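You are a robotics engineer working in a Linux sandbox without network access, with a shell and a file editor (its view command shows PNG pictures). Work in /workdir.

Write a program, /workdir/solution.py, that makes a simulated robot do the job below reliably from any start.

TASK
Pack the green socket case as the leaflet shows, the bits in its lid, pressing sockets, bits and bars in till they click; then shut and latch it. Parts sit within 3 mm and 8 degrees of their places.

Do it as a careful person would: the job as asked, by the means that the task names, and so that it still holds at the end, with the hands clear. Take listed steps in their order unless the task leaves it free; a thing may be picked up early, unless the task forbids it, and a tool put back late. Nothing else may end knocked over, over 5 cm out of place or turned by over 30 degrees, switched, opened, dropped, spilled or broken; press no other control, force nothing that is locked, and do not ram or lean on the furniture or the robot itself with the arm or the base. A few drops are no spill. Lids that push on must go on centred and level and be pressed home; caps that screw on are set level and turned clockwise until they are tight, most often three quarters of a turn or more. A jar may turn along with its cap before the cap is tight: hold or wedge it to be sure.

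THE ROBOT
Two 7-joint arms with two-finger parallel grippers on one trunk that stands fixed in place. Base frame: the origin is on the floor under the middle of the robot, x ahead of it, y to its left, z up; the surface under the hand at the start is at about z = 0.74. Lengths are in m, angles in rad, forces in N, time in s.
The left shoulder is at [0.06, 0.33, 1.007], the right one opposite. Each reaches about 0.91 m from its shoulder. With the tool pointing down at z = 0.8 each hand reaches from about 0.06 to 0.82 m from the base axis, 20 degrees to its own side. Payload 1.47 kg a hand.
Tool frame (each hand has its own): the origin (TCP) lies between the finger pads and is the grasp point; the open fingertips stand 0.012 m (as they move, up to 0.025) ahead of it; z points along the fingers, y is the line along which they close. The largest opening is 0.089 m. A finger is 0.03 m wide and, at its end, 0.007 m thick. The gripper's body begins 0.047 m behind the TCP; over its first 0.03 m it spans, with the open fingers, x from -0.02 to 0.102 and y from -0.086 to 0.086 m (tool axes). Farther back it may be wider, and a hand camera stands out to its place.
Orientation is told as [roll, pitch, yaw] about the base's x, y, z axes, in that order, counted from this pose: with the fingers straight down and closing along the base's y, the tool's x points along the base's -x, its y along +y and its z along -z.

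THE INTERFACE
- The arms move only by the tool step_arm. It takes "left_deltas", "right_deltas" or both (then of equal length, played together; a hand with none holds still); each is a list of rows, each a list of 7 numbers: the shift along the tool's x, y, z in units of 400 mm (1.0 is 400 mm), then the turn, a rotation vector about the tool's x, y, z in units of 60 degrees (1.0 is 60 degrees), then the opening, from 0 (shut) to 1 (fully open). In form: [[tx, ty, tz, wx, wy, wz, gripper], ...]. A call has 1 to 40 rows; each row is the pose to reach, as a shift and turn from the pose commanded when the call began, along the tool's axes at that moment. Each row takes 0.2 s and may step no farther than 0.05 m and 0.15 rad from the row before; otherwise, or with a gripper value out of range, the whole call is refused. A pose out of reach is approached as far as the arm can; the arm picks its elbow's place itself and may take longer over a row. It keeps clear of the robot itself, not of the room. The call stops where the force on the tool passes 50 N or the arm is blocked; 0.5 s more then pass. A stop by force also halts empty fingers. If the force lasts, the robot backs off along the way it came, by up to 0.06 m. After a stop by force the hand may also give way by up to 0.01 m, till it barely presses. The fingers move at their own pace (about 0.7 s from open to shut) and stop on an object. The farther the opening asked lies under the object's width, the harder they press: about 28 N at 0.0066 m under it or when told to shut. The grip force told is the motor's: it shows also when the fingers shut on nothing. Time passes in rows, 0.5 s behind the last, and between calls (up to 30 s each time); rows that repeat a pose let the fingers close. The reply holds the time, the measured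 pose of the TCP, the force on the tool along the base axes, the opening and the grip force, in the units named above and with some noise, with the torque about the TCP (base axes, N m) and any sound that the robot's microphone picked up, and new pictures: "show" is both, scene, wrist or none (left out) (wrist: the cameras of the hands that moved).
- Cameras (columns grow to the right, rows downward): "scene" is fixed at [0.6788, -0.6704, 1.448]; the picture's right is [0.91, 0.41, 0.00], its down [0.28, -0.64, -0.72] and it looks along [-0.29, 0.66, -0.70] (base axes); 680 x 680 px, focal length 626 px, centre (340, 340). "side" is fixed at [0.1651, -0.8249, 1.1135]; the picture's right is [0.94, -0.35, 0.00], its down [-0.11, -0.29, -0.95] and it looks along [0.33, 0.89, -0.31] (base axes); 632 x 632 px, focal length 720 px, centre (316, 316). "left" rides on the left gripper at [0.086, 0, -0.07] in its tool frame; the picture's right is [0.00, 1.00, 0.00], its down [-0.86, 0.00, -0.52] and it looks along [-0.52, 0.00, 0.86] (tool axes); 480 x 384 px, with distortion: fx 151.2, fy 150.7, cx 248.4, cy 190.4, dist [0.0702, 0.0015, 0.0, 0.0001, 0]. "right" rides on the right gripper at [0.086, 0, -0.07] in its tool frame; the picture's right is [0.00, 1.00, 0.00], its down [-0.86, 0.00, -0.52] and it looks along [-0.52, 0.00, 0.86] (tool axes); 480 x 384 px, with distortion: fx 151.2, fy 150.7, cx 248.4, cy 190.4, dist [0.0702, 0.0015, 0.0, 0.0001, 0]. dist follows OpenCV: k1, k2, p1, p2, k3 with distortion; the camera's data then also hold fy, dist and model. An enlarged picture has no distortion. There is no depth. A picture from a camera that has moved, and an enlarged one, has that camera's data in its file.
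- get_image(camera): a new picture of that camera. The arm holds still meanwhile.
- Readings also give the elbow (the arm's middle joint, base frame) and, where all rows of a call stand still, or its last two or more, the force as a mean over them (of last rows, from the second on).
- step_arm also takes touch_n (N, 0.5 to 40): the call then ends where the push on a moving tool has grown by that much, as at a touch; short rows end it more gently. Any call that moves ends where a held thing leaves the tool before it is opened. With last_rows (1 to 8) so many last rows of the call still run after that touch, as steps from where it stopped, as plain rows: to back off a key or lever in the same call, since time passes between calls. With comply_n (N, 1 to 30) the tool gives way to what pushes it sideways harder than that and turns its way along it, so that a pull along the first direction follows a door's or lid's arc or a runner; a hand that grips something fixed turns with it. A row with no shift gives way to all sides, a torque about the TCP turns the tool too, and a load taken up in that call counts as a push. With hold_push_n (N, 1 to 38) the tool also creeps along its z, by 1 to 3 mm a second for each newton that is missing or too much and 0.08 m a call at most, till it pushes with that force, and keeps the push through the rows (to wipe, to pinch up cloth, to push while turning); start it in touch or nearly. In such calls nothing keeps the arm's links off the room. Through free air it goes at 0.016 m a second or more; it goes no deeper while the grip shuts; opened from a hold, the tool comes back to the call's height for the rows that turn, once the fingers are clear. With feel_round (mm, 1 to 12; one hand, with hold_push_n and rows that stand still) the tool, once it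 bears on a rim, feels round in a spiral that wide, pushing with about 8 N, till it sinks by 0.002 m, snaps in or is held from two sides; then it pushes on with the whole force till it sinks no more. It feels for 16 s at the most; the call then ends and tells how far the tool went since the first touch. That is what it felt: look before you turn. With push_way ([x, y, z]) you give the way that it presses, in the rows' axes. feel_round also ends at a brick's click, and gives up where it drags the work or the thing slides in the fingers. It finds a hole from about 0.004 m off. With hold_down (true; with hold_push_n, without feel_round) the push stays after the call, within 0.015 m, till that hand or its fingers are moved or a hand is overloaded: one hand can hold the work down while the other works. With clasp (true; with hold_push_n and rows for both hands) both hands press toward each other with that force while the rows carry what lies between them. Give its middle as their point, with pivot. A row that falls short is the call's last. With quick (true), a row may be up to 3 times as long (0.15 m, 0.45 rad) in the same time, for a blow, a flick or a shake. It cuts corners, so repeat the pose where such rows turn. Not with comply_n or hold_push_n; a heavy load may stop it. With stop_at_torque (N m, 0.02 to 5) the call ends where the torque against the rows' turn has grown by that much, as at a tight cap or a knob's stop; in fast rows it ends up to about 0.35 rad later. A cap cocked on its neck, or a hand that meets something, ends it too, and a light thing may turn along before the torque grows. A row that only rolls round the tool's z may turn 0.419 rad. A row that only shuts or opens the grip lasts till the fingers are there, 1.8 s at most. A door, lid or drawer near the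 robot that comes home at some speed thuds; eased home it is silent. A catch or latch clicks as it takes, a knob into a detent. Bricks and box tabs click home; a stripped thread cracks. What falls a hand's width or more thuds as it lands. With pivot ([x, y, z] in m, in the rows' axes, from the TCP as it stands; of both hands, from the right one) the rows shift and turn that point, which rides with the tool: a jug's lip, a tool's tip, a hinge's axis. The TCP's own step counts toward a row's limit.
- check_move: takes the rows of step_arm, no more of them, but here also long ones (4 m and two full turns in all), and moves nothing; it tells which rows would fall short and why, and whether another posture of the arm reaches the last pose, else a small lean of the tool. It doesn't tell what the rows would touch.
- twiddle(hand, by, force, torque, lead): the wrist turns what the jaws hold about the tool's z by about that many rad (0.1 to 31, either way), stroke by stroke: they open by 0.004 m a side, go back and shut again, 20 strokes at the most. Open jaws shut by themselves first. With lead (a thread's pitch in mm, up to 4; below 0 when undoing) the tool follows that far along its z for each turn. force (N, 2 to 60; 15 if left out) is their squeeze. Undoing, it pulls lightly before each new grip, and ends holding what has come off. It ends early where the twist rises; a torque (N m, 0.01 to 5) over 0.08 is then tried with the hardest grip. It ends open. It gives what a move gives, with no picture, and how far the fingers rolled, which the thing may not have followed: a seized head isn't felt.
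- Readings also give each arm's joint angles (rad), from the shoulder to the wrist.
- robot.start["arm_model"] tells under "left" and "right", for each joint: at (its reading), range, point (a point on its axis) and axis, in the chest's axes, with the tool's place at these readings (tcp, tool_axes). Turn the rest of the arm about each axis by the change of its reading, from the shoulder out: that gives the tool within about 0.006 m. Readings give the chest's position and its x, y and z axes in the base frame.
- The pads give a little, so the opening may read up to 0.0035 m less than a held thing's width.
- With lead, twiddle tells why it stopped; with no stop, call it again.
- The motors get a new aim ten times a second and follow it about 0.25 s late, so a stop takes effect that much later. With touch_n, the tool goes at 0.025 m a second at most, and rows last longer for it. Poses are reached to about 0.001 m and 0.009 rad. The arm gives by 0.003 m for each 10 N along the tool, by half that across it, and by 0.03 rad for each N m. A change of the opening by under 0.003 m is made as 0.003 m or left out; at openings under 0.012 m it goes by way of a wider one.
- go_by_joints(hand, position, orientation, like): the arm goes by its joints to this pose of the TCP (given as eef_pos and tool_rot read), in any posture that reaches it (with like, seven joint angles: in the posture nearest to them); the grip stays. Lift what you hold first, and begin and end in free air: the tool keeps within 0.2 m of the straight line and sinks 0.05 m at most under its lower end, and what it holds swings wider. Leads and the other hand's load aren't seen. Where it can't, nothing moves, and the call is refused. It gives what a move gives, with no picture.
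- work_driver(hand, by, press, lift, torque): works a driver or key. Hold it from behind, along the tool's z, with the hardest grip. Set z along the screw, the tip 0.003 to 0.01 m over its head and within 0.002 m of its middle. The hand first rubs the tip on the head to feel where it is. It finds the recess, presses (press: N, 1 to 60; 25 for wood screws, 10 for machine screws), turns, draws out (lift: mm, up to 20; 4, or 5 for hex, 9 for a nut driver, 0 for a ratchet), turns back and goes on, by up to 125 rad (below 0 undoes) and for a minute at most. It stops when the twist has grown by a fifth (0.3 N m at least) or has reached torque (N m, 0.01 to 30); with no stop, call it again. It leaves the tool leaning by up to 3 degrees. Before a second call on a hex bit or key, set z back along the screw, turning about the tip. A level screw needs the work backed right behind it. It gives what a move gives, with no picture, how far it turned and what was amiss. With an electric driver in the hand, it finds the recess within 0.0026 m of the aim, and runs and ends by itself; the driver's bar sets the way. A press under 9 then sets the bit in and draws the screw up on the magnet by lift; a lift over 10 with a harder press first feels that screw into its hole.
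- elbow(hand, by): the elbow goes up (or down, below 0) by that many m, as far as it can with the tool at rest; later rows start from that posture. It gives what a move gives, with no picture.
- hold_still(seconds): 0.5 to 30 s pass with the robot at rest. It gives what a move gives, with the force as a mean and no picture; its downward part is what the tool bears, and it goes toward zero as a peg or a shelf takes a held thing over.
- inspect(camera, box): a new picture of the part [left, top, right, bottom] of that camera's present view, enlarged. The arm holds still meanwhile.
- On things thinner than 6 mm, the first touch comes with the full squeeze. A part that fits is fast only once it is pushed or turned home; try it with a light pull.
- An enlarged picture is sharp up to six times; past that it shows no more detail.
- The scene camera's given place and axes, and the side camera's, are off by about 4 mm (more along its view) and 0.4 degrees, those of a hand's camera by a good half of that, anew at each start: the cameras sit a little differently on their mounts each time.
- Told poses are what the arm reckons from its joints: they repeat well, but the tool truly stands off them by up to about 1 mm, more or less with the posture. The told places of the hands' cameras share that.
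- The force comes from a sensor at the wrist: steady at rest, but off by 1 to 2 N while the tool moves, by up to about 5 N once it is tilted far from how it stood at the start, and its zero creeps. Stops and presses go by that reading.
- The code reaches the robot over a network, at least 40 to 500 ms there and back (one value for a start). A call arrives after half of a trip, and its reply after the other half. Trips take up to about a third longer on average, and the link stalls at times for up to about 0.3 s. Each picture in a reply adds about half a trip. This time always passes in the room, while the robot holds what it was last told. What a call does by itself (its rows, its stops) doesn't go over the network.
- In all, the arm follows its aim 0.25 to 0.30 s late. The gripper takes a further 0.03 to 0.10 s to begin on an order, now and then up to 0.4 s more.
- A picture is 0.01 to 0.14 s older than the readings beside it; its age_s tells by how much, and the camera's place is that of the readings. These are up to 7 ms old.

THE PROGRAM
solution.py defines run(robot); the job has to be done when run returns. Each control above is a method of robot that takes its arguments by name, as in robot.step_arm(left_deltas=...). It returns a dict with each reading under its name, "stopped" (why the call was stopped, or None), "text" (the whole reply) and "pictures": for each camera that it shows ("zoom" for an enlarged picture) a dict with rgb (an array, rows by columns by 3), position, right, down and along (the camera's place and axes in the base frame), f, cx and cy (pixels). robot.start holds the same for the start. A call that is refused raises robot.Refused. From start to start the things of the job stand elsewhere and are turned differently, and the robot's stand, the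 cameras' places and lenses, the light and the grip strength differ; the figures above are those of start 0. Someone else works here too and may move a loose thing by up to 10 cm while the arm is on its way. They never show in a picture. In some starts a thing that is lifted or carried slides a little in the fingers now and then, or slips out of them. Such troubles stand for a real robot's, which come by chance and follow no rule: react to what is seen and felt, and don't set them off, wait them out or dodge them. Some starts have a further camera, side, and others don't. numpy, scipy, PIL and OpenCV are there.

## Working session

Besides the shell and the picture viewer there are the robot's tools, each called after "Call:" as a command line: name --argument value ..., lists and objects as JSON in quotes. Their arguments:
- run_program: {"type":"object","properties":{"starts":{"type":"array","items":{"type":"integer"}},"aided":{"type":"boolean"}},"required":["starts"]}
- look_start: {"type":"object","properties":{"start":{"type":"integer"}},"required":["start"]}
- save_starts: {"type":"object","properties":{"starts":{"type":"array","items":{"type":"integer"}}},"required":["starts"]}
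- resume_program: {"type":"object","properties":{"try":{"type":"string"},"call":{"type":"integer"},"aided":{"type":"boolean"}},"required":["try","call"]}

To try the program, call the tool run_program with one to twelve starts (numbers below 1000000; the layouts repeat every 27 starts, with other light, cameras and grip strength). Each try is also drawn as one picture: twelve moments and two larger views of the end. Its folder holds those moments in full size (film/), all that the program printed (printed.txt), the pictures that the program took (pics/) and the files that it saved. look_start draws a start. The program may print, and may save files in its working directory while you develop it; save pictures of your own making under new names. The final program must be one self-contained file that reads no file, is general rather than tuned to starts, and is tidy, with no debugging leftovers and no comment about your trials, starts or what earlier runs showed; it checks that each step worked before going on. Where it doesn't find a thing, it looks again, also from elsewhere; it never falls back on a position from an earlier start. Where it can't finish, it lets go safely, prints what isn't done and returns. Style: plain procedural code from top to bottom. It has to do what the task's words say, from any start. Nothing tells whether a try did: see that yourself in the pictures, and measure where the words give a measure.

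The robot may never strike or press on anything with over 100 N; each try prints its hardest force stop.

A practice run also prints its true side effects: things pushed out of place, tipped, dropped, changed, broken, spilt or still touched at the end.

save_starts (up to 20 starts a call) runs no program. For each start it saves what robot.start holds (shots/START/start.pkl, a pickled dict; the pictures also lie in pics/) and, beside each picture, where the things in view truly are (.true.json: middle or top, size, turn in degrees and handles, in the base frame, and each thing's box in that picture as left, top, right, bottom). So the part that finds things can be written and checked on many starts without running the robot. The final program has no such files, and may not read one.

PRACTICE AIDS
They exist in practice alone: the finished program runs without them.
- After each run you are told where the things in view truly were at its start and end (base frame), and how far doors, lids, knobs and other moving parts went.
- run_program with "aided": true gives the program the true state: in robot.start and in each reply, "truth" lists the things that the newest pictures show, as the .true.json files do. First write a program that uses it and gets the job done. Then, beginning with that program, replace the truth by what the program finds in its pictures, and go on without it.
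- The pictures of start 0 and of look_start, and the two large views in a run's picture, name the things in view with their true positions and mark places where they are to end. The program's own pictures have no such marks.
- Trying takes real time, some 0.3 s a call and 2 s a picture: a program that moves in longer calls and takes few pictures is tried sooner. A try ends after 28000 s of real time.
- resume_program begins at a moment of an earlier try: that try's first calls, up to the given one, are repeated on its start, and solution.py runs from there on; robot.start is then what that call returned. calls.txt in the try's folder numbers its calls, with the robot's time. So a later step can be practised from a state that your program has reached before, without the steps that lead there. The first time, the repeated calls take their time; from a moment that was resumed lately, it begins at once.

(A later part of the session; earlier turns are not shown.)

Call:
run_program --starts '[311,312,313,314,315,316,317,318,319,320]'

```text
start 311: the program ran to its end; ended at 1881 s after 1392 calls; force stops 1, the hardest at 50 N; side effects: none; picture: runs/040_start311/film.png
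truly, at the start (base frame, m): green socket case middle [0.508, 0.04, 0.753], turned -93.0 degrees; large ratchet middle [0.677, -0.262, 0.753], turned -94.0 degrees; ten millimetre socket middle [0.383, 0.049, 0.748], turned -120.0 degrees; eleven millimetre socket middle [0.572, 0.331, 0.749], turned 137.0 degrees; twelve millimetre socket middle [0.546, 0.269, 0.749], turned -133.0 degrees; thirteen millimetre socket middle [0.622, 0.243, 0.75], turned 93.0 degrees; fourteen millimetre socket middle [0.629, 0.369, 0.75], turned 89.0 degrees; fifteen millimetre socket middle [0.392, 0.214, 0.751], turned 11.0 degrees; seventeen millimetre socket middle [0.75, 0.231, 0.752], turned 129.0 degrees; nineteen millimetre socket middle [0.461, 0.266, 0.755], turned -12.0 degrees; red bit socket middle [0.547, -0.345, 0.749], turned -78.0 degrees; orange bit socket middle [0.524, -0.166, 0.749], turned -3.0 degrees; yellow bit socket middle [0.408, -0.29, 0.749], turned -104.0 degrees; green bit socket middle [0.579, -0.273, 0.749], turned 9.0 degrees; blue bit socket middle [0.398, -0.152, 0.749], turned 23.0 degrees; purple bit socket middle [0.502, -0.249, 0.749], turned -152.0 degrees
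truly, at the end (base frame, m): green socket case middle [0.507, 0.04, 0.753], turned -93.0 degrees; large ratchet middle [0.461, 0.037, 0.759], turned -93.0 degrees; ten millimetre socket middle [0.562, 0.147, 0.76], turned 58.0 degrees; eleven millimetre socket middle [0.56, 0.117, 0.76], turned -73.0 degrees; twelve millimetre socket middle [0.558, 0.086, 0.76], turned 45.0 degrees; thirteen millimetre socket middle [0.557, 0.056, 0.76], turned -94.0 degrees; fourteen millimetre socket middle [0.555, 0.025, 0.76], turned -176.0 degrees; fifteen millimetre socket middle [0.553, -0.007, 0.76], turned 154.0 degrees; seventeen millimetre socket middle [0.551, -0.038, 0.76], turned -83.0 degrees; nineteen millimetre socket middle [0.55, -0.07, 0.76], turned -15.0 degrees; red bit socket middle [0.515, 0.145, 0.777], turned 87.0 degrees; orange bit socket middle [0.513, 0.11, 0.777], turned -95.0 degrees; yellow bit socket middle [0.511, 0.075, 0.777], turned 88.0 degrees; green bit socket middle [0.509, 0.04, 0.777], turned 86.0 degrees; blue bit socket middle [0.507, 0.005, 0.777], turned 87.0 degrees; purple bit socket middle [0.505, -0.03, 0.777], turned 87.0 degrees
Setback with the 13 mm socket: it has slipped out of the fingers
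Setback with the 14 mm socket: it has slipped out of the fingers
Setback with the 14 mm socket: it has slipped out of the fingers
Setback with the 15 mm socket: it has slipped out of the fingers
Setback with the orange bit: it has slipped out of the fingers
The case is packed, shut and latched.

start 312: the program ran to its end; ended at 1177 s after 931 calls; force stops 1, the hardest at 50 N; side effects: none; picture: runs/040_start312/film.png
truly, at the start (base frame, m): green socket case middle [0.465, 0.115, 0.753], turned -96.0 degrees; large ratchet middle [0.602, -0.165, 0.753], turned -95.0 degrees; ten millimetre socket middle [0.565, 0.291, 0.748], turned 87.0 degrees; eleven millimetre socket middle [0.503, 0.327, 0.749], turned -21.0 degrees; twelve millimetre socket middle [0.491, 0.383, 0.749], turned 43.0 degrees; thirteen millimetre socket middle [0.44, 0.481, 0.75], turned 144.0 degrees; fourteen millimetre socket middle [0.366, 0.292, 0.75], turned -24.0 degrees; fifteen millimetre socket middle [0.721, 0.315, 0.751], turned -132.0 degrees; seventeen millimetre socket middle [0.437, 0.375, 0.752], turned 173.0 degrees; nineteen millimetre socket middle [0.347, 0.449, 0.755], turned 92.0 degrees; red bit socket middle [0.514, -0.266, 0.749], turned -27.0 degrees; orange bit socket middle [0.363, -0.082, 0.749], turned 79.0 degrees; yellow bit socket middle [0.337, 0.015, 0.749], turned -8.0 degrees; green bit socket middle [0.44, -0.234, 0.749], turned -60.0 degrees; blue bit socket middle [0.418, -0.129, 0.749], turned 104.0 degrees; purple bit socket middle [0.352, -0.207, 0.749], turned -159.0 degrees
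truly, at the end (base frame, m): green socket case middle [0.461, 0.116, 0.753], turned -95.0 degrees; large ratchet middle [0.416, 0.114, 0.759], turned -95.0 degrees; ten millimetre socket middle [0.519, 0.221, 0.76], turned -94.0 degrees; eleven millimetre socket middle [0.517, 0.191, 0.76], turned 129.0 degrees; twelve millimetre socket middle [0.514, 0.161, 0.76], turned -113.0 degrees; thirteen millimetre socket middle [0.511, 0.13, 0.76], turned -40.0 degrees; fourteen millimetre socket middle [0.509, 0.099, 0.76], turned 91.0 degrees; fifteen millimetre socket middle [0.506, 0.068, 0.76], turned 44.0 degrees; seventeen millimetre socket middle [0.503, 0.037, 0.76], turned 50.0 degrees; nineteen millimetre socket middle [0.5, 0.005, 0.76], turned 87.0 degrees; red bit socket middle [0.472, 0.22, 0.777], turned 84.0 degrees; orange bit socket middle [0.469, 0.185, 0.777], turned 86.0 degrees; yellow bit socket middle [0.466, 0.151, 0.777], turned 87.0 degrees; green bit socket middle [0.463, 0.116, 0.777], turned 85.0 degrees; blue bit socket middle [0.46, 0.081, 0.777], turned 84.0 degrees; purple bit socket middle [0.457, 0.046, 0.777], turned 87.0 degrees
Setback with the 13 mm socket: it has slipped out of the fingers
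Setback with the blue bit: it has slipped out of the fingers
The case is packed, shut and latched.

start 313: the program ran to its end; ended at 1400 s after 979 calls; force stops 1, the hardest at 50 N; side effects: none; picture: runs/040_start313/film.png
truly, at the start (base frame, m): green socket case middle [0.438, -0.05, 0.753], turned -90.0 degrees; large ratchet middle [0.595, -0.37, 0.753], turned -86.0 degrees; ten millimetre socket middle [0.388, 0.182, 0.748], turned 90.0 degrees; eleven millimetre socket middle [0.594, 0.107, 0.749], turned 80.0 degrees; twelve millimetre socket middle [0.71, 0.057, 0.749], turned -24.0 degrees; thirteen millimetre socket middle [0.523, 0.318, 0.75], turned 113.0 degrees; fourteen millimetre socket middle [0.747, 0.155, 0.75], turned 169.0 degrees; fifteen millimetre socket middle [0.498, 0.179, 0.751], turned -168.0 degrees; seventeen millimetre socket middle [0.563, 0.164, 0.752], turned 117.0 degrees; nineteen millimetre socket middle [0.483, 0.122, 0.755], turned 165.0 degrees; red bit socket middle [0.367, -0.465, 0.749], turned 60.0 degrees; orange bit socket middle [0.48, -0.447, 0.749], turned 87.0 degrees; yellow bit socket middle [0.558, -0.218, 0.749], turned 83.0 degrees; green bit socket middle [0.424, -0.24, 0.749], turned 113.0 degrees; blue bit socket middle [0.344, -0.247, 0.749], turned -140.0 degrees; purple bit socket middle [0.456, -0.31, 0.749], turned 70.0 degrees
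truly, at the end (base frame, m): green socket case middle [0.437, -0.05, 0.753], turned -90.0 degrees; large ratchet middle [0.392, -0.056, 0.759], turned -90.0 degrees; ten millimetre socket middle [0.486, 0.06, 0.76], turned -117.0 degrees; eleven millimetre socket middle [0.486, 0.029, 0.76], turned -98.0 degrees; twelve millimetre socket middle [0.486, -0.001, 0.76], turned -173.0 degrees; thirteen millimetre socket middle [0.486, -0.032, 0.76], turned -67.0 degrees; fourteen millimetre socket middle [0.486, -0.063, 0.76], turned -11.0 degrees; fifteen millimetre socket middle [0.486, -0.094, 0.76], turned -62.0 degrees; seventeen millimetre socket middle [0.486, -0.126, 0.76], turned -66.0 degrees; nineteen millimetre socket middle [0.486, -0.157, 0.76], turned 164.0 degrees; red bit socket middle [0.439, 0.055, 0.777], turned 90.0 degrees; orange bit socket middle [0.439, 0.02, 0.777], turned 90.0 degrees; yellow bit socket middle [0.439, -0.015, 0.777], turned 89.0 degrees; green bit socket middle [0.439, -0.05, 0.777], turned 89.0 degrees; blue bit socket middle [0.439, -0.085, 0.777], turned 89.0 degrees; purple bit socket middle [0.439, -0.12, 0.777], turned 90.0 degrees
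Setback with the 15 mm socket: it has slipped out of the fingers
Setback with the ratchet: it has slipped out of the fingers
The case is packed, shut and latched.

start 314: the program ran to its end; ended at 1583 s after 1156 calls; force stops 1, the hardest at 50 N; side effects: none; picture: runs/040_start314/film.png
truly, at the start (base frame, m): green socket case middle [0.437, -0.044, 0.753], turned -89.0 degrees; large ratchet middle [0.606, -0.338, 0.753], turned -84.0 degrees; ten millimetre socket middle [0.517, 0.196, 0.748], turned 97.0 degrees; eleven millimetre socket middle [0.332, -0.033, 0.749], turned 88.0 degrees; twelve millimetre socket middle [0.308, 0.007, 0.749], turned 53.0 degrees; thirteen millimetre socket middle [0.375, 0.211, 0.75], turned 20.0 degrees; fourteen millimetre socket middle [0.404, 0.148, 0.75], turned -54.0 degrees; fifteen millimetre socket middle [0.354, 0.161, 0.751], turned 6.0 degrees; seventeen millimetre socket middle [0.349, 0.328, 0.752], turned -156.0 degrees; nineteen millimetre socket middle [0.535, 0.315, 0.755], turned 132.0 degrees; red bit socket middle [0.462, -0.445, 0.749], turned 145.0 degrees; orange bit socket middle [0.523, -0.235, 0.749], turned -150.0 degrees; yellow bit socket middle [0.357, -0.227, 0.749], turned 90.0 degrees; green bit socket middle [0.478, -0.349, 0.749], turned -161.0 degrees; blue bit socket middle [0.373, -0.442, 0.749], turned -43.0 degrees; purple bit socket middle [0.431, -0.285, 0.749], turned 18.0 degrees
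truly, at the end (base frame, m): green socket case middle [0.427, -0.045, 0.753], turned -89.0 degrees; large ratchet middle [0.381, -0.051, 0.759], turned -89.0 degrees; ten millimetre socket middle [0.474, 0.066, 0.76], turned -82.0 degrees; eleven millimetre socket middle [0.474, 0.036, 0.76], turned -89.0 degrees; twelve millimetre socket middle [0.475, 0.005, 0.76], turned -125.0 degrees; thirteen millimetre socket middle [0.475, -0.025, 0.76], turned 169.0 degrees; fourteen millimetre socket middle [0.476, -0.056, 0.76], turned 95.0 degrees; fifteen millimetre socket middle [0.477, -0.088, 0.76], turned -173.0 degrees; seventeen millimetre socket middle [0.477, -0.119, 0.76], turned 54.0 degrees; nineteen millimetre socket middle [0.478, -0.151, 0.76], turned 135.0 degrees; red bit socket middle [0.427, 0.06, 0.777], turned 91.0 degrees; orange bit socket middle [0.428, 0.025, 0.777], turned 91.0 degrees; yellow bit socket middle [0.428, -0.01, 0.777], turned 91.0 degrees; green bit socket middle [0.429, -0.045, 0.777], turned 91.0 degrees; blue bit socket middle [0.43, -0.08, 0.777], turned 91.0 degrees; purple bit socket middle [0.43, -0.115, 0.777], turned 91.0 degrees
Setback with the long bar: the fingers met something over the long bar
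Setback with the long bar: the fingers met something over the long bar
Setback with the green bit: the fingers did not close on the green bit
Setback with the white bit: the case is not where it was
Setback with the white bit: the white bit has slid in the fingers
The case is packed, shut and latched.

start 315: the program ran to its end; ended at 2098 s after 1614 calls; force stops 1, the hardest at 50 N; side effects: none; picture: runs/040_start315/film.png
truly, at the start (base frame, m): green socket case middle [0.516, -0.043, 0.753], turned -87.0 degrees; large ratchet middle [0.628, -0.317, 0.753], turned -92.0 degrees; ten millimetre socket middle [0.617, 0.264, 0.748], turned -116.0 degrees; eleven millimetre socket middle [0.343, 0.275, 0.749], turned -54.0 degrees; twelve millimetre socket middle [0.439, 0.339, 0.749], turned -94.0 degrees; thirteen millimetre socket middle [0.468, 0.25, 0.75], turned -50.0 degrees; fourteen millimetre socket middle [0.465, 0.151, 0.75], turned 111.0 degrees; fifteen millimetre socket middle [0.376, 0.357, 0.751], turned -48.0 degrees; seventeen millimetre socket middle [0.418, 0.17, 0.752], turned -6.0 degrees; nineteen millimetre socket middle [0.39, 0.054, 0.755], turned 120.0 degrees; red bit socket middle [0.506, -0.464, 0.749], turned 110.0 degrees; orange bit socket middle [0.395, -0.436, 0.749], turned 25.0 degrees; yellow bit socket middle [0.318, -0.332, 0.749], turned -1.0 degrees; green bit socket middle [0.369, -0.245, 0.749], turned -172.0 degrees; blue bit socket middle [0.424, -0.232, 0.749], turned -54.0 degrees; purple bit socket middle [0.372, -0.351, 0.749], turned -1.0 degrees
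truly, at the end (base frame, m): green socket case middle [0.479, -0.047, 0.753], turned -88.0 degrees; large ratchet middle [0.434, -0.054, 0.759], turned -88.0 degrees; ten millimetre socket middle [0.523, 0.065, 0.76], turned 3.0 degrees; eleven millimetre socket middle [0.524, 0.035, 0.76], turned 159.0 degrees; twelve millimetre socket middle [0.525, 0.004, 0.76], turned -44.0 degrees; thirteen millimetre socket middle [0.526, -0.026, 0.76], turned 134.0 degrees; fourteen millimetre socket middle [0.527, -0.057, 0.76], turned -92.0 degrees; fifteen millimetre socket middle [0.529, -0.089, 0.76], turned 176.0 degrees; seventeen millimetre socket middle [0.53, -0.12, 0.76], turned 121.0 degrees; nineteen millimetre socket middle [0.531, -0.152, 0.76], turned 121.0 degrees; red bit socket middle [0.476, 0.058, 0.777], turned 91.0 degrees; orange bit socket middle [0.477, 0.023, 0.777], turned 91.0 degrees; yellow bit socket middle [0.479, -0.012, 0.777], turned 92.0 degrees; green bit socket middle [0.48, -0.047, 0.777], turned 92.0 degrees; blue bit socket middle [0.481, -0.082, 0.777], turned 92.0 degrees; purple bit socket middle [0.483, -0.117, 0.777], turned 93.0 degrees
Setback with the 10 mm socket: it has slipped out of the fingers
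Setback with the 12 mm socket: it has slipped out of the fingers
Setback with the 13 mm socket: it has slipped out of the fingers
Setback with the 15 mm socket: it has slipped out of the fingers
Setback with the 17 mm socket: it has slipped out of the fingers
Setback with the white bit: the white bit has slid in the fingers
Setback with the white bit: there is no bare table where the part was to be put down
Setback in freeing the left hand: it has slipped out of the fingers
Setback with the white bit: the white bit has not gone home
Setback with the white bit: the white bit has slid in the fingers
Setback with the lid: the latch flap is out of reach
The case is packed, shut and latched.

start 316: the program ran to its end; ended at 1281 s after 832 calls; force stops 0; side effects: none; picture: runs/040_start316/film.png
truly, at the start (base frame, m): green socket case middle [0.429, -0.014, 0.753], turned -90.0 degrees; large ratchet middle [0.596, -0.372, 0.753], turned -94.0 degrees; ten millimetre socket middle [0.572, 0.158, 0.748], turned 160.0 degrees; eleven millimetre socket middle [0.407, 0.198, 0.749], turned 70.0 degrees; twelve millimetre socket middle [0.466, 0.24, 0.749], turned -29.0 degrees; thirteen millimetre socket middle [0.324, 0.269, 0.75], turned 177.0 degrees; fourteen millimetre socket middle [0.686, 0.241, 0.75], turned 19.0 degrees; fifteen millimetre socket middle [0.57, 0.34, 0.751], turned 61.0 degrees; seventeen millimetre socket middle [0.585, 0.205, 0.752], turned 72.0 degrees; nineteen millimetre socket middle [0.48, 0.191, 0.755], turned -123.0 degrees; red bit socket middle [0.524, -0.391, 0.749], turned 84.0 degrees; orange bit socket middle [0.58, -0.188, 0.749], turned 89.0 degrees; yellow bit socket middle [0.338, -0.206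, 0.749], turned 128.0 degrees; green bit socket middle [0.502, -0.26, 0.749], turned -9.0 degrees; blue bit socket middle [0.431, -0.457, 0.749], turned -135.0 degrees; purple bit socket middle [0.329, -0.446, 0.749], turned 72.0 degrees
truly, at the end (base frame, m): green socket case middle [0.429, -0.013, 0.753], turned -90.0 degrees; large ratchet middle [0.384, -0.018, 0.759], turned -90.0 degrees; ten millimetre socket middle [0.477, 0.097, 0.76], turned -82.0 degrees; eleven millimetre socket middle [0.477, 0.067, 0.76], turned -111.0 degrees; twelve millimetre socket middle [0.477, 0.036, 0.76], turned 92.0 degrees; thirteen millimetre socket middle [0.477, 0.005, 0.761], turned 27.0 degrees; fourteen millimetre socket middle [0.477, -0.026, 0.76], turned -99.0 degrees; fifteen millimetre socket middle [0.477, -0.057, 0.76], turned -120.0 degrees; seventeen millimetre socket middle [0.477, -0.088, 0.76], turned -107.0 degrees; nineteen millimetre socket middle [0.477, -0.12, 0.76], turned -123.0 degrees; red bit socket middle [0.431, 0.092, 0.777], turned 90.0 degrees; orange bit socket middle [0.43, 0.057, 0.777], turned 90.0 degrees; yellow bit socket middle [0.43, 0.022, 0.777], turned 91.0 degrees; green bit socket middle [0.43, -0.013, 0.777], turned 90.0 degrees; blue bit socket middle [0.43, -0.048, 0.777], turned 89.0 degrees; purple bit socket middle [0.43, -0.083, 0.777], turned 90.0 degrees
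The case is packed, shut and latched.

start 317: the program ran to its end; ended at 1046 s after 860 calls; force stops 3, the hardest at 50 N; side effects: none; picture: runs/040_start317/film.png
truly, at the start (base frame, m): green socket case middle [0.488, 0.0, 0.753], turned -90.0 degrees; large ratchet middle [0.652, -0.393, 0.753], turned -85.0 degrees; ten millimetre socket middle [0.598, 0.163, 0.748], turned 132.0 degrees; eleven millimetre socket middle [0.522, 0.402, 0.749], turned -72.0 degrees; twelve millimetre socket middle [0.489, 0.227, 0.749], turned 154.0 degrees; thirteen millimetre socket middle [0.428, 0.347, 0.75], turned -63.0 degrees; fourteen millimetre socket middle [0.716, 0.179, 0.75], turned -13.0 degrees; fifteen millimetre socket middle [0.772, 0.236, 0.751], turned -75.0 degrees; seventeen millimetre socket middle [0.386, 0.175, 0.752], turned -150.0 degrees; nineteen millimetre socket middle [0.521, 0.28, 0.755], turned 168.0 degrees; red bit socket middle [0.53, -0.276, 0.749], turned -122.0 degrees; orange bit socket middle [0.385, -0.084, 0.749], turned 6.0 degrees; yellow bit socket middle [0.459, -0.26, 0.749], turned -157.0 degrees; green bit socket middle [0.505, -0.382, 0.749], turned 42.0 degrees; blue bit socket middle [0.572, -0.194, 0.749], turned -1.0 degrees; purple bit socket middle [0.637, -0.165, 0.749], turned 111.0 degrees
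truly, at the end (base frame, m): green socket case middle [0.488, 0.0, 0.753], turned -90.0 degrees; large ratchet middle [0.442, -0.006, 0.759], turned -90.0 degrees; ten millimetre socket middle [0.536, 0.11, 0.76], turned -47.0 degrees; eleven millimetre socket middle [0.536, 0.08, 0.76], turned 108.0 degrees; twelve millimetre socket middle [0.536, 0.05, 0.76], turned -84.0 degrees; thirteen millimetre socket middle [0.536, 0.019, 0.76], turned 116.0 degrees; fourteen millimetre socket middle [0.536, -0.012, 0.76], turned 167.0 degrees; fifteen millimetre socket middle [0.536, -0.043, 0.76], turned 105.0 degrees; seventeen millimetre socket middle [0.536, -0.075, 0.76], turned 58.0 degrees; nineteen millimetre socket middle [0.536, -0.107, 0.76], turned 170.0 degrees; red bit socket middle [0.489, 0.105, 0.777], turned 91.0 degrees; orange bit socket middle [0.489, 0.07, 0.777], turned 90.0 degrees; yellow bit socket middle [0.489, 0.035, 0.777], turned 90.0 degrees; green bit socket middle [0.489, 0.0, 0.777], turned 89.0 degrees; blue bit socket middle [0.489, -0.035, 0.777], turned 90.0 degrees; purple bit socket middle [0.489, -0.07, 0.777], turned 89.0 degrees
The case is packed, shut and latched.

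start 318: the program ran to its end; ended at 1711 s after 1247 calls; force stops 1, the hardest at 50 N; side effects: none; picture: runs/040_start318/film.png
truly, at the start (base frame, m): green socket case middle [0.412, 0.062, 0.753], turned -82.0 degrees; large ratchet middle [0.611, -0.255, 0.753], turned 77.0 degrees; ten millimetre socket middle [0.519, 0.276, 0.748], turned -76.0 degrees; eleven millimetre socket middle [0.666, 0.167, 0.749], turned 100.0 degrees; twelve millimetre socket middle [0.722, 0.101, 0.749], turned 90.0 degrees; thirteen millimetre socket middle [0.517, 0.332, 0.75], turned -132.0 degrees; fourteen millimetre socket middle [0.461, 0.336, 0.75], turned 167.0 degrees; fifteen millimetre socket middle [0.387, 0.446, 0.751], turned -170.0 degrees; seventeen millimetre socket middle [0.653, 0.291, 0.752], turned 164.0 degrees; nineteen millimetre socket middle [0.76, 0.154, 0.755], turned 57.0 degrees; red bit socket middle [0.469, -0.132, 0.749], turned 159.0 degrees; orange bit socket middle [0.381, -0.321, 0.749], turned -56.0 degrees; yellow bit socket middle [0.375, -0.143, 0.749], turned -139.0 degrees; green bit socket middle [0.512, -0.347, 0.749], turned 77.0 degrees; blue bit socket middle [0.44, -0.219, 0.749], turned -126.0 degrees; purple bit socket middle [0.533, -0.144, 0.749], turned 38.0 degrees
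truly, at the end (base frame, m): green socket case middle [0.41, 0.062, 0.753], turned -82.0 degrees; large ratchet middle [0.365, 0.05, 0.759], turned -82.0 degrees; ten millimetre socket middle [0.443, 0.177, 0.76], turned 98.0 degrees; eleven millimetre socket middle [0.447, 0.147, 0.76], turned -87.0 degrees; twelve millimetre socket middle [0.451, 0.117, 0.761], turned -98.0 degrees; thirteen millimetre socket middle [0.455, 0.086, 0.76], turned 40.0 degrees; fourteen millimetre socket middle [0.459, 0.056, 0.76], turned 16.0 degrees; fifteen millimetre socket middle [0.464, 0.025, 0.76], turned -23.0 degrees; seventeen millimetre socket middle [0.468, -0.006, 0.76], turned -21.0 degrees; nineteen millimetre socket middle [0.472, -0.038, 0.76], turned 53.0 degrees; red bit socket middle [0.397, 0.166, 0.777], turned 97.0 degrees; orange bit socket middle [0.402, 0.131, 0.777], turned 98.0 degrees; yellow bit socket middle [0.407, 0.097, 0.777], turned 99.0 degrees; green bit socket middle [0.411, 0.062, 0.777], turned 98.0 degrees; blue bit socket middle [0.416, 0.027, 0.777], turned 98.0 degrees; purple bit socket middle [0.42, -0.007, 0.777], turned 97.0 degrees
Setback with the 11 mm socket: the fingers met something over the 11 mm socket
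Setback with the 14 mm socket: it has slipped out of the fingers
Setback with the 15 mm socket: it has slipped out of the fingers
Setback with the 17 mm socket: it has slipped out of the fingers
Setback with the short bar: it has slipped out of the fingers
The case is packed, shut and latched.

start 319: the program ran to its end; ended at 1482 s after 1059 calls; force stops 1, the hardest at 50 N; side effects: none; picture: runs/040_start319/film.png
truly, at the start (base frame, m): green socket case middle [0.448, -0.086, 0.753], turned -91.0 degrees; large ratchet middle [0.613, -0.428, 0.753], turned -89.0 degrees; ten millimetre socket middle [0.491, 0.216, 0.748], turned -115.0 degrees; eleven millimetre socket middle [0.325, 0.051, 0.749], turned -29.0 degrees; twelve millimetre socket middle [0.39, 0.121, 0.749], turned 16.0 degrees; thirteen millimetre socket middle [0.49, 0.098, 0.75], turned -100.0 degrees; fourteen millimetre socket middle [0.577, 0.227, 0.75], turned -76.0 degrees; fifteen millimetre socket middle [0.537, 0.128, 0.751], turned -115.0 degrees; seventeen millimetre socket middle [0.628, 0.23, 0.752], turned -174.0 degrees; nineteen millimetre socket middle [0.648, 0.088, 0.755], turned 168.0 degrees; red bit socket middle [0.49, -0.375, 0.749], turned -72.0 degrees; orange bit socket middle [0.338, -0.307, 0.749], turned -174.0 degrees; yellow bit socket middle [0.544, -0.296, 0.749], turned -43.0 degrees; green bit socket middle [0.384, -0.422, 0.749], turned 39.0 degrees; blue bit socket middle [0.384, -0.297, 0.749], turned 154.0 degrees; purple bit socket middle [0.479, -0.287, 0.749], turned -150.0 degrees
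truly, at the end (base frame, m): green socket case middle [0.446, -0.087, 0.753], turned -90.0 degrees; large ratchet middle [0.401, -0.093, 0.759], turned -90.0 degrees; ten millimetre socket middle [0.495, 0.023, 0.76], turned 65.0 degrees; eleven millimetre socket middle [0.495, -0.007, 0.76], turned 153.0 degrees; twelve millimetre socket middle [0.495, -0.038, 0.76], turned -162.0 degrees; thirteen millimetre socket middle [0.494, -0.069, 0.761], turned 82.0 degrees; fourteen millimetre socket middle [0.494, -0.1, 0.76], turned 103.0 degrees; fifteen millimetre socket middle [0.494, -0.131, 0.76], turned 102.0 degrees; seventeen millimetre socket middle [0.494, -0.162, 0.76], turned 66.0 degrees; nineteen millimetre socket middle [0.494, -0.194, 0.76], turned 168.0 degrees; red bit socket middle [0.448, 0.018, 0.777], turned 89.0 degrees; orange bit socket middle [0.448, -0.017, 0.777], turned 92.0 degrees; yellow bit socket middle [0.448, -0.052, 0.777], turned 90.0 degrees; green bit socket middle [0.447, -0.087, 0.777], turned 90.0 degrees; blue bit socket middle [0.447, -0.122, 0.777], turned 89.0 degrees; purple bit socket middle [0.447, -0.157, 0.777], turned 90.0 degrees
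Setback with the 12 mm socket: it has slipped out of the fingers
Setback with the 15 mm socket: the 15 mm socket is not where it was
Setback with the ratchet: it has slipped out of the fingers
Setback with the orange bit: it has slipped out of the fingers
The case is packed, shut and latched.

start 320: the program ran to its end; ended at 1064 s after 810 calls; force stops 1, the hardest at 50 N; side effects: none; picture: runs/040_start320/film.png
truly, at the start (base frame, m): green socket case middle [0.493, -0.03, 0.753], turned -88.0 degrees; large ratchet middle [0.679, -0.312, 0.753], turned -91.0 degrees; ten millimetre socket middle [0.42, 0.222, 0.748], turned 172.0 degrees; eleven millimetre socket middle [0.414, 0.142, 0.749], turned -103.0 degrees; twelve millimetre socket middle [0.757, 0.159, 0.749], turned 92.0 degrees; thirteen millimetre socket middle [0.5, 0.169, 0.75], turned 111.0 degrees; fourteen millimetre socket middle [0.666, 0.158, 0.75], turned 63.0 degrees; fifteen millimetre socket middle [0.534, 0.215, 0.751], turned -10.0 degrees; seventeen millimetre socket middle [0.611, 0.153, 0.752], turned -26.0 degrees; nineteen millimetre socket middle [0.482, 0.339, 0.755], turned -66.0 degrees; red bit socket middle [0.482, -0.313, 0.749], turned -176.0 degrees; orange bit socket middle [0.444, -0.443, 0.749], turned 63.0 degrees; yellow bit socket middle [0.546, -0.27, 0.749], turned -97.0 degrees; green bit socket middle [0.505, -0.421, 0.749], turned 158.0 degrees; blue bit socket middle [0.588, -0.375, 0.749], turned 88.0 degrees; purple bit socket middle [0.528, -0.223, 0.749], turned -71.0 degrees
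truly, at the end (base frame, m): green socket case middle [0.49, -0.031, 0.753], turned -88.0 degrees; large ratchet middle [0.445, -0.038, 0.759], turned -88.0 degrees; ten millimetre socket middle [0.534, 0.081, 0.76], turned -34.0 degrees; eleven millimetre socket middle [0.535, 0.051, 0.761], turned 77.0 degrees; twelve millimetre socket middle [0.536, 0.021, 0.76], turned -85.0 degrees; thirteen millimetre socket middle [0.538, -0.01, 0.76], turned -98.0 degrees; fourteen millimetre socket middle [0.539, -0.041, 0.76], turned -115.0 degrees; fifteen millimetre socket middle [0.54, -0.072, 0.76], turned 170.0 degrees; seventeen millimetre socket middle [0.542, -0.104, 0.76], turned 157.0 degrees; nineteen millimetre socket middle [0.543, -0.135, 0.761], turned -64.0 degrees; red bit socket middle [0.487, 0.074, 0.777], turned 93.0 degrees; orange bit socket middle [0.489, 0.039, 0.777], turned 93.0 degrees; yellow bit socket middle [0.49, 0.004, 0.777], turned 93.0 degrees; green bit socket middle [0.492, -0.03, 0.777], turned 92.0 degrees; blue bit socket middle [0.493, -0.065, 0.777], turned 91.0 degrees; purple bit socket middle [0.494, -0.1, 0.777], turned 92.0 degrees
The case is packed, shut and latched.
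```

```bash
cd /workdir; ls runs/040_start315 runs/040_start315/film; ls runs/040_start315/pics | wc -l; ls runs/040_start315/pics | tail -8; tail -3 runs/040_start315/calls.txt | cut -c1-200; cat src/75_seating.py
```

```text
runs/040_start315:
calls.txt
film
film.png
pics
printed.txt
solution.py

runs/040_start315/film:
00_0s.png
01_76s.png
02_139s.png
03_221s.png
04_354s.png
05_492s.png
06_755s.png
07_983s.png
08_1209s.png
09_1489s.png
10_1739s.png
11_2098s.png
1056
988_zoom.json
988_zoom.png
989_zoom.json
989_zoom.png
991_zoom.json
991_zoom.png
992_zoom.json
992_zoom.png
1612 2094.0 s step_arm
1613 2097.0 s go_by_joints
1614 2097.9 s step_arm


# ---------------------------------------------------------------- seating parts in the case

# How far over its seat a part may first touch and still be in line with it.
FIRST_TOUCH = {"socket": 10.5 * MM, "bar": 9.5 * MM, "ratchet": 5.5 * MM, "bit": 3 * MM}


def fingertips(arm):
    return apply(arm["pose"], (0, 0, tip_reach(0)))


def push_step(arm, direction, distance, correction):
    """The aim that pushes a little harder along the direction and takes the sideways part of the correction."""
    way = give(arm, direction) if -arm["force"] @ direction > 3 else direction
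    return shift(*(distance * way + correction - direction * (correction @ direction))) @ arm["aim"]


def press_down(job, hand, most, lowest):
    """Press straight down from a touch till there is a click, the force is reached or the tool is that low."""
    arm = job[hand]
    touched = fingertips(arm)
    for _ in range(18):
        if job["clicked"] or arm["force"][2] > most or arm["pose"][2, 3] < lowest:
            break
        distance = 0.004 if arm["force"][2] < most / 3 else 0.0025
        if play(job, hand, [push_step(arm, -UP, distance, 0.7 * (touched - fingertips(arm)))]):
            break
    ease_off(job, hand)


def seat_spot(part):
    return part["seat"][:3, 3] * (1, 1, 0)


def line_up(job, hand, in_case, ahead):
    """Bring the held part just over its seat by sight. Returns the tool's pose with the part in the seat."""
    arm = job[hand]
    part = arm["part"]
    for _ in range(5):
        track_case(job, hand, seat_spot(part), 0.07 if part["length"] < 0.07 else 0.1)
        sight_held(job, hand)
        goal = job["case"] @ in_case
        tool = carried(goal, goal @ arm["hold"], job["case"] @ shift(ahead) @ part["seat"])
        if gap(tool, goal)[0] > 0.012 or gap(tool, goal)[1] > 15 * DEG or wall_room(job, tool[None])[0] < 0.004:
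            raise Setback(f"the {part['name']} has slid in the fingers")
        over = shift(z=0.018) @ tool
        if gap(over, arm["pose"])[0] < 0.004:
            return tool
        if norm((over - arm["pose"])[:2, 3]) > 0.015:
            travel(job, hand, over)
        else:
            settle(job, hand, over)
    raise Setback(f"the {part['name']} does not line up with its seat")


def touch_down(job, hand, tool, start):
    """Lower the held part from that height till it touches, anew if the arm has strayed. Returns how high it is."""
    arm = job[hand]
    for _ in range(4):
        settle(job, hand, shift(z=start) @ tool)
        feel(job, hand, shift(z=-0.002) @ tool, 3)
        strayed = (arm["pose"] - tool)[:3, 3]
        log("contact", arm["part"]["name"], fmt(job["case"][:3, :3].T @ strayed))  #dev
        if norm(strayed[:2]) < 0.7 * MM or strayed[2] < 0.007:
            break
    return strayed[2]


def sits_on_peg(job, hand):
    """Whether the held socket stands upright over its peg."""
    arm = job[hand]
    track_case(job, hand, seat_spot(arm["part"]), 0.07)
    sight_held(job, hand)
    pose, seat = arm["pose"] @ arm["hold"], job["case"] @ arm["part"]["seat"]
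    log("on peg", fmt(job["case"][:3, :3].T @ (pose - seat)[:3, 3]), "%.1f deg" % (skew(pose, seat) / DEG))  #dev
    return norm((pose - seat)[:2, 3]) < 0.003 and skew(pose, seat) < 10 * DEG


def lay_in(job, hand, goal):
    """Lay the held part into its seat, or start a socket on its peg, and let go."""
    arm = job[hand]
    part, in_case = arm["part"], inverse(job["case"]) @ goal
    travel(job, hand, goal)
    for attempt in range(3):
        tool = line_up(job, hand, in_case, (0.5 + attempt) * MM if part["kind"] == "bit" else 0)
        job["clicked"] = False
        is_in = touch_down(job, hand, tool, 0.012 if part["kind"] == "socket" else 0.015) < FIRST_TOUCH[part["kind"]]
        if is_in and part["kind"] == "socket":
            press_down(job, hand, 14, tool[2, 3] + 0.0048)
            is_in = job["clicked"] or sits_on_peg(job, hand)
        if is_in and part["kind"] == "bit" and not job["clicked"]:
            to_back_stop = -(2.5 + attempt) * MM * job["case"][:3, 0]
            glide(job, hand, shift(*to_back_stop) @ arm["aim"], pace=0.001)
            ease_off(job, hand)
        if is_in:
            return release(job, hand, 0.003 if part["kind"] == "bar" else 0.002)
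        glide(job, hand, shift(z=0.018) @ arm["aim"], pace=0.005)
    raise Setback(f"the {part['name']} does not go into its seat")


def lean_on_peg(job, hand, socket):
    """How far the top of a socket that stands loosely on its peg lies off the peg's line."""
    foot = job["case"] @ shift(*seat_spot(socket)[:2], 0.012)
    view = photograph(job, hand, part_solid(socket, job["case"] @ socket["seat"], 22))
    leaning = [foot @ turn(*lean) @ turn(y=-90 * DEG) @ shift(0.014)
               for angle in (0.1, 0.3, 0.5) for lean in ring(0, angle, 8)]
    pose, score = fit([view], socket["model"], leaning, (1, 1, 0.7, 4, 4, 0), hidden=finger_solids(view), rounds=16)
    log("lean", fmt(pose[:2, 0], 1 / DEG, 0), "%.2f" % score)  #dev
    dump(job, "lean", view=view, name=socket["name"], pose=pose, score=score)  #dev
    if score < 0.45:
        socket["pose"] = None
        raise Setback(f"the {socket['name']} has fallen off its peg")
    return (apply(pose, (socket["length"] / 2, 0, 0)) - foot[:3, 3])[:2]


def feel_top(job, hand, part, along, up, aside=np.zeros(2)):
    """Set the shut fingertips on that spot of the part, and draw it over its place if it leans aside.
    Returns how far it stands over its place in the seat."""
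    arm = job[hand]
    x, y = apply(job["case"] @ part["seat"], (along, 0, 0))[:2] + aside
    tool = tool_pose((x, y, TABLE + part["seat"][2, 3] + up + tip_reach(0)), yaw_and_lean(arm["aim"])[0])
    glide(job, hand, raised(arm["aim"], tool[2, 3] + 0.014), pace=0.015)
    glide(job, hand, shift(z=0.014) @ tool, pace=0.015)
    play(job, hand, [arm["aim"]], 0)
    if not feel(job, hand, shift(z=-0.005) @ tool, 4):
        raise Setback(f"the {part['name']} is not under the fingers")
    if norm(aside) > 0.003:
        bearing_down = shift(z=-0.003) @ arm["aim"]
        follow(job, hand, [bearing_down] * 3 + line(bearing_down, shift(*-aside) @ bearing_down, 0.0015))
    log("top at", fmt(arm["pose"][2, 3] - tool[2, 3]))  #dev
    return arm["pose"][2, 3] - tool[2, 3]


def press_socket(job, hand, socket):
    """Press the socket down its peg with the fingertips till it clicks, each time that it stands straight."""
    for _ in range(5):
        if job["clicked"]:
            break
        height = feel_top(job, hand, socket, 0, socket["length"] / 2, lean_on_peg(job, hand, socket))
        if height < 0.007 or height < 0.0105 and norm(lean_on_peg(job, hand, socket)) < 0.003:
            press_down(job, hand, 40, job[hand]["pose"][2, 3] - height - 0.005)
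    return job["clicked"]


def press_into_clips(job, hand, part):
    """Press a bit or bar down with the fingertips till it clicks, unless it lies too high to be in line."""
    end = part["length"] / 2
    places = [(-0.016, 0.0086)] if part["kind"] == "bit" else [(0, 0.006), (0.012 - end, 0.0085), (end - 0.02, 0.006)]
    for along, up in places:
        height = 0 if job["clicked"] else feel_top(job, hand, part, along, up)
        if job["clicked"] or height > 0.005:
            break
        press_down(job, hand, 40, job[hand]["pose"][2, 3] - height - 0.005)
    return job["clicked"]


def rub_home(job, hand, ratchet):
    """Rub the ratchet's head round with the fingertips till it has sunk into its ring; tells whether it has."""
    for widest in (0.003, 0.004, 0.005, 0.006, None):
        height = feel_top(job, hand, ratchet, -0.0855, 0.013)
        if height < 0.0022 or widest is None:
            return height < 0.0022
        bearing_down = shift(z=-0.0025) @ job[hand]["aim"]
        spiral = [aside for radius in np.arange(0.001, widest + 1e-4, 0.001) for aside in ring(0, radius, 8)]
        play(job, hand, [shift(*aside) @ bearing_down for aside in [(0, 0), *spiral, (0, 0)]])


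def lies_in_seat(job, hand, part):
    """Whether the part is seen to lie in its seat."""
    track_case(job, hand, seat_spot(part), 0.1)
    seat = job["case"] @ part["seat"]
    view = photograph(job, hand, part_solid(part, seat, 12))
    pose, score = fit([view], part["model"], [seat] * 12, (2, 2, 0.7, 0.7, 0.7, 1.5), hidden=finger_solids(view))
    log("seated", part["name"], fmt((inverse(job["case"]) @ pose - part["seat"])[:3, 3]), "%.1f deg %.2f" % (skew(pose, seat) / DEG, score))  #dev
    dump(job, "seated", view=view, name=part["name"], pose=pose, score=score)  #dev
    return score > 0.45 and gap(pose, seat)[0] < 0.003 and skew(pose, seat) < 3 * DEG


def seat_part(job, hand, goal):
    """Lay the held part into its seat and press it home; the ratchet only lies there."""
    part = job[hand]["part"]
    lay_in(job, hand, goal)
    part["pose"] = job["case"] @ part["seat"]
    bring_home = {"socket": press_socket, "ratchet": rub_home}.get(part["kind"], press_into_clips)
    part["seated"] = bring_home(job, hand, part)
    rise(job, hand)
    log("=====", part["name"], "clicked", part["seated"])  #dev
    if not part["seated"]:
        raise Setback(f"the {part['name']} has not gone home")
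```

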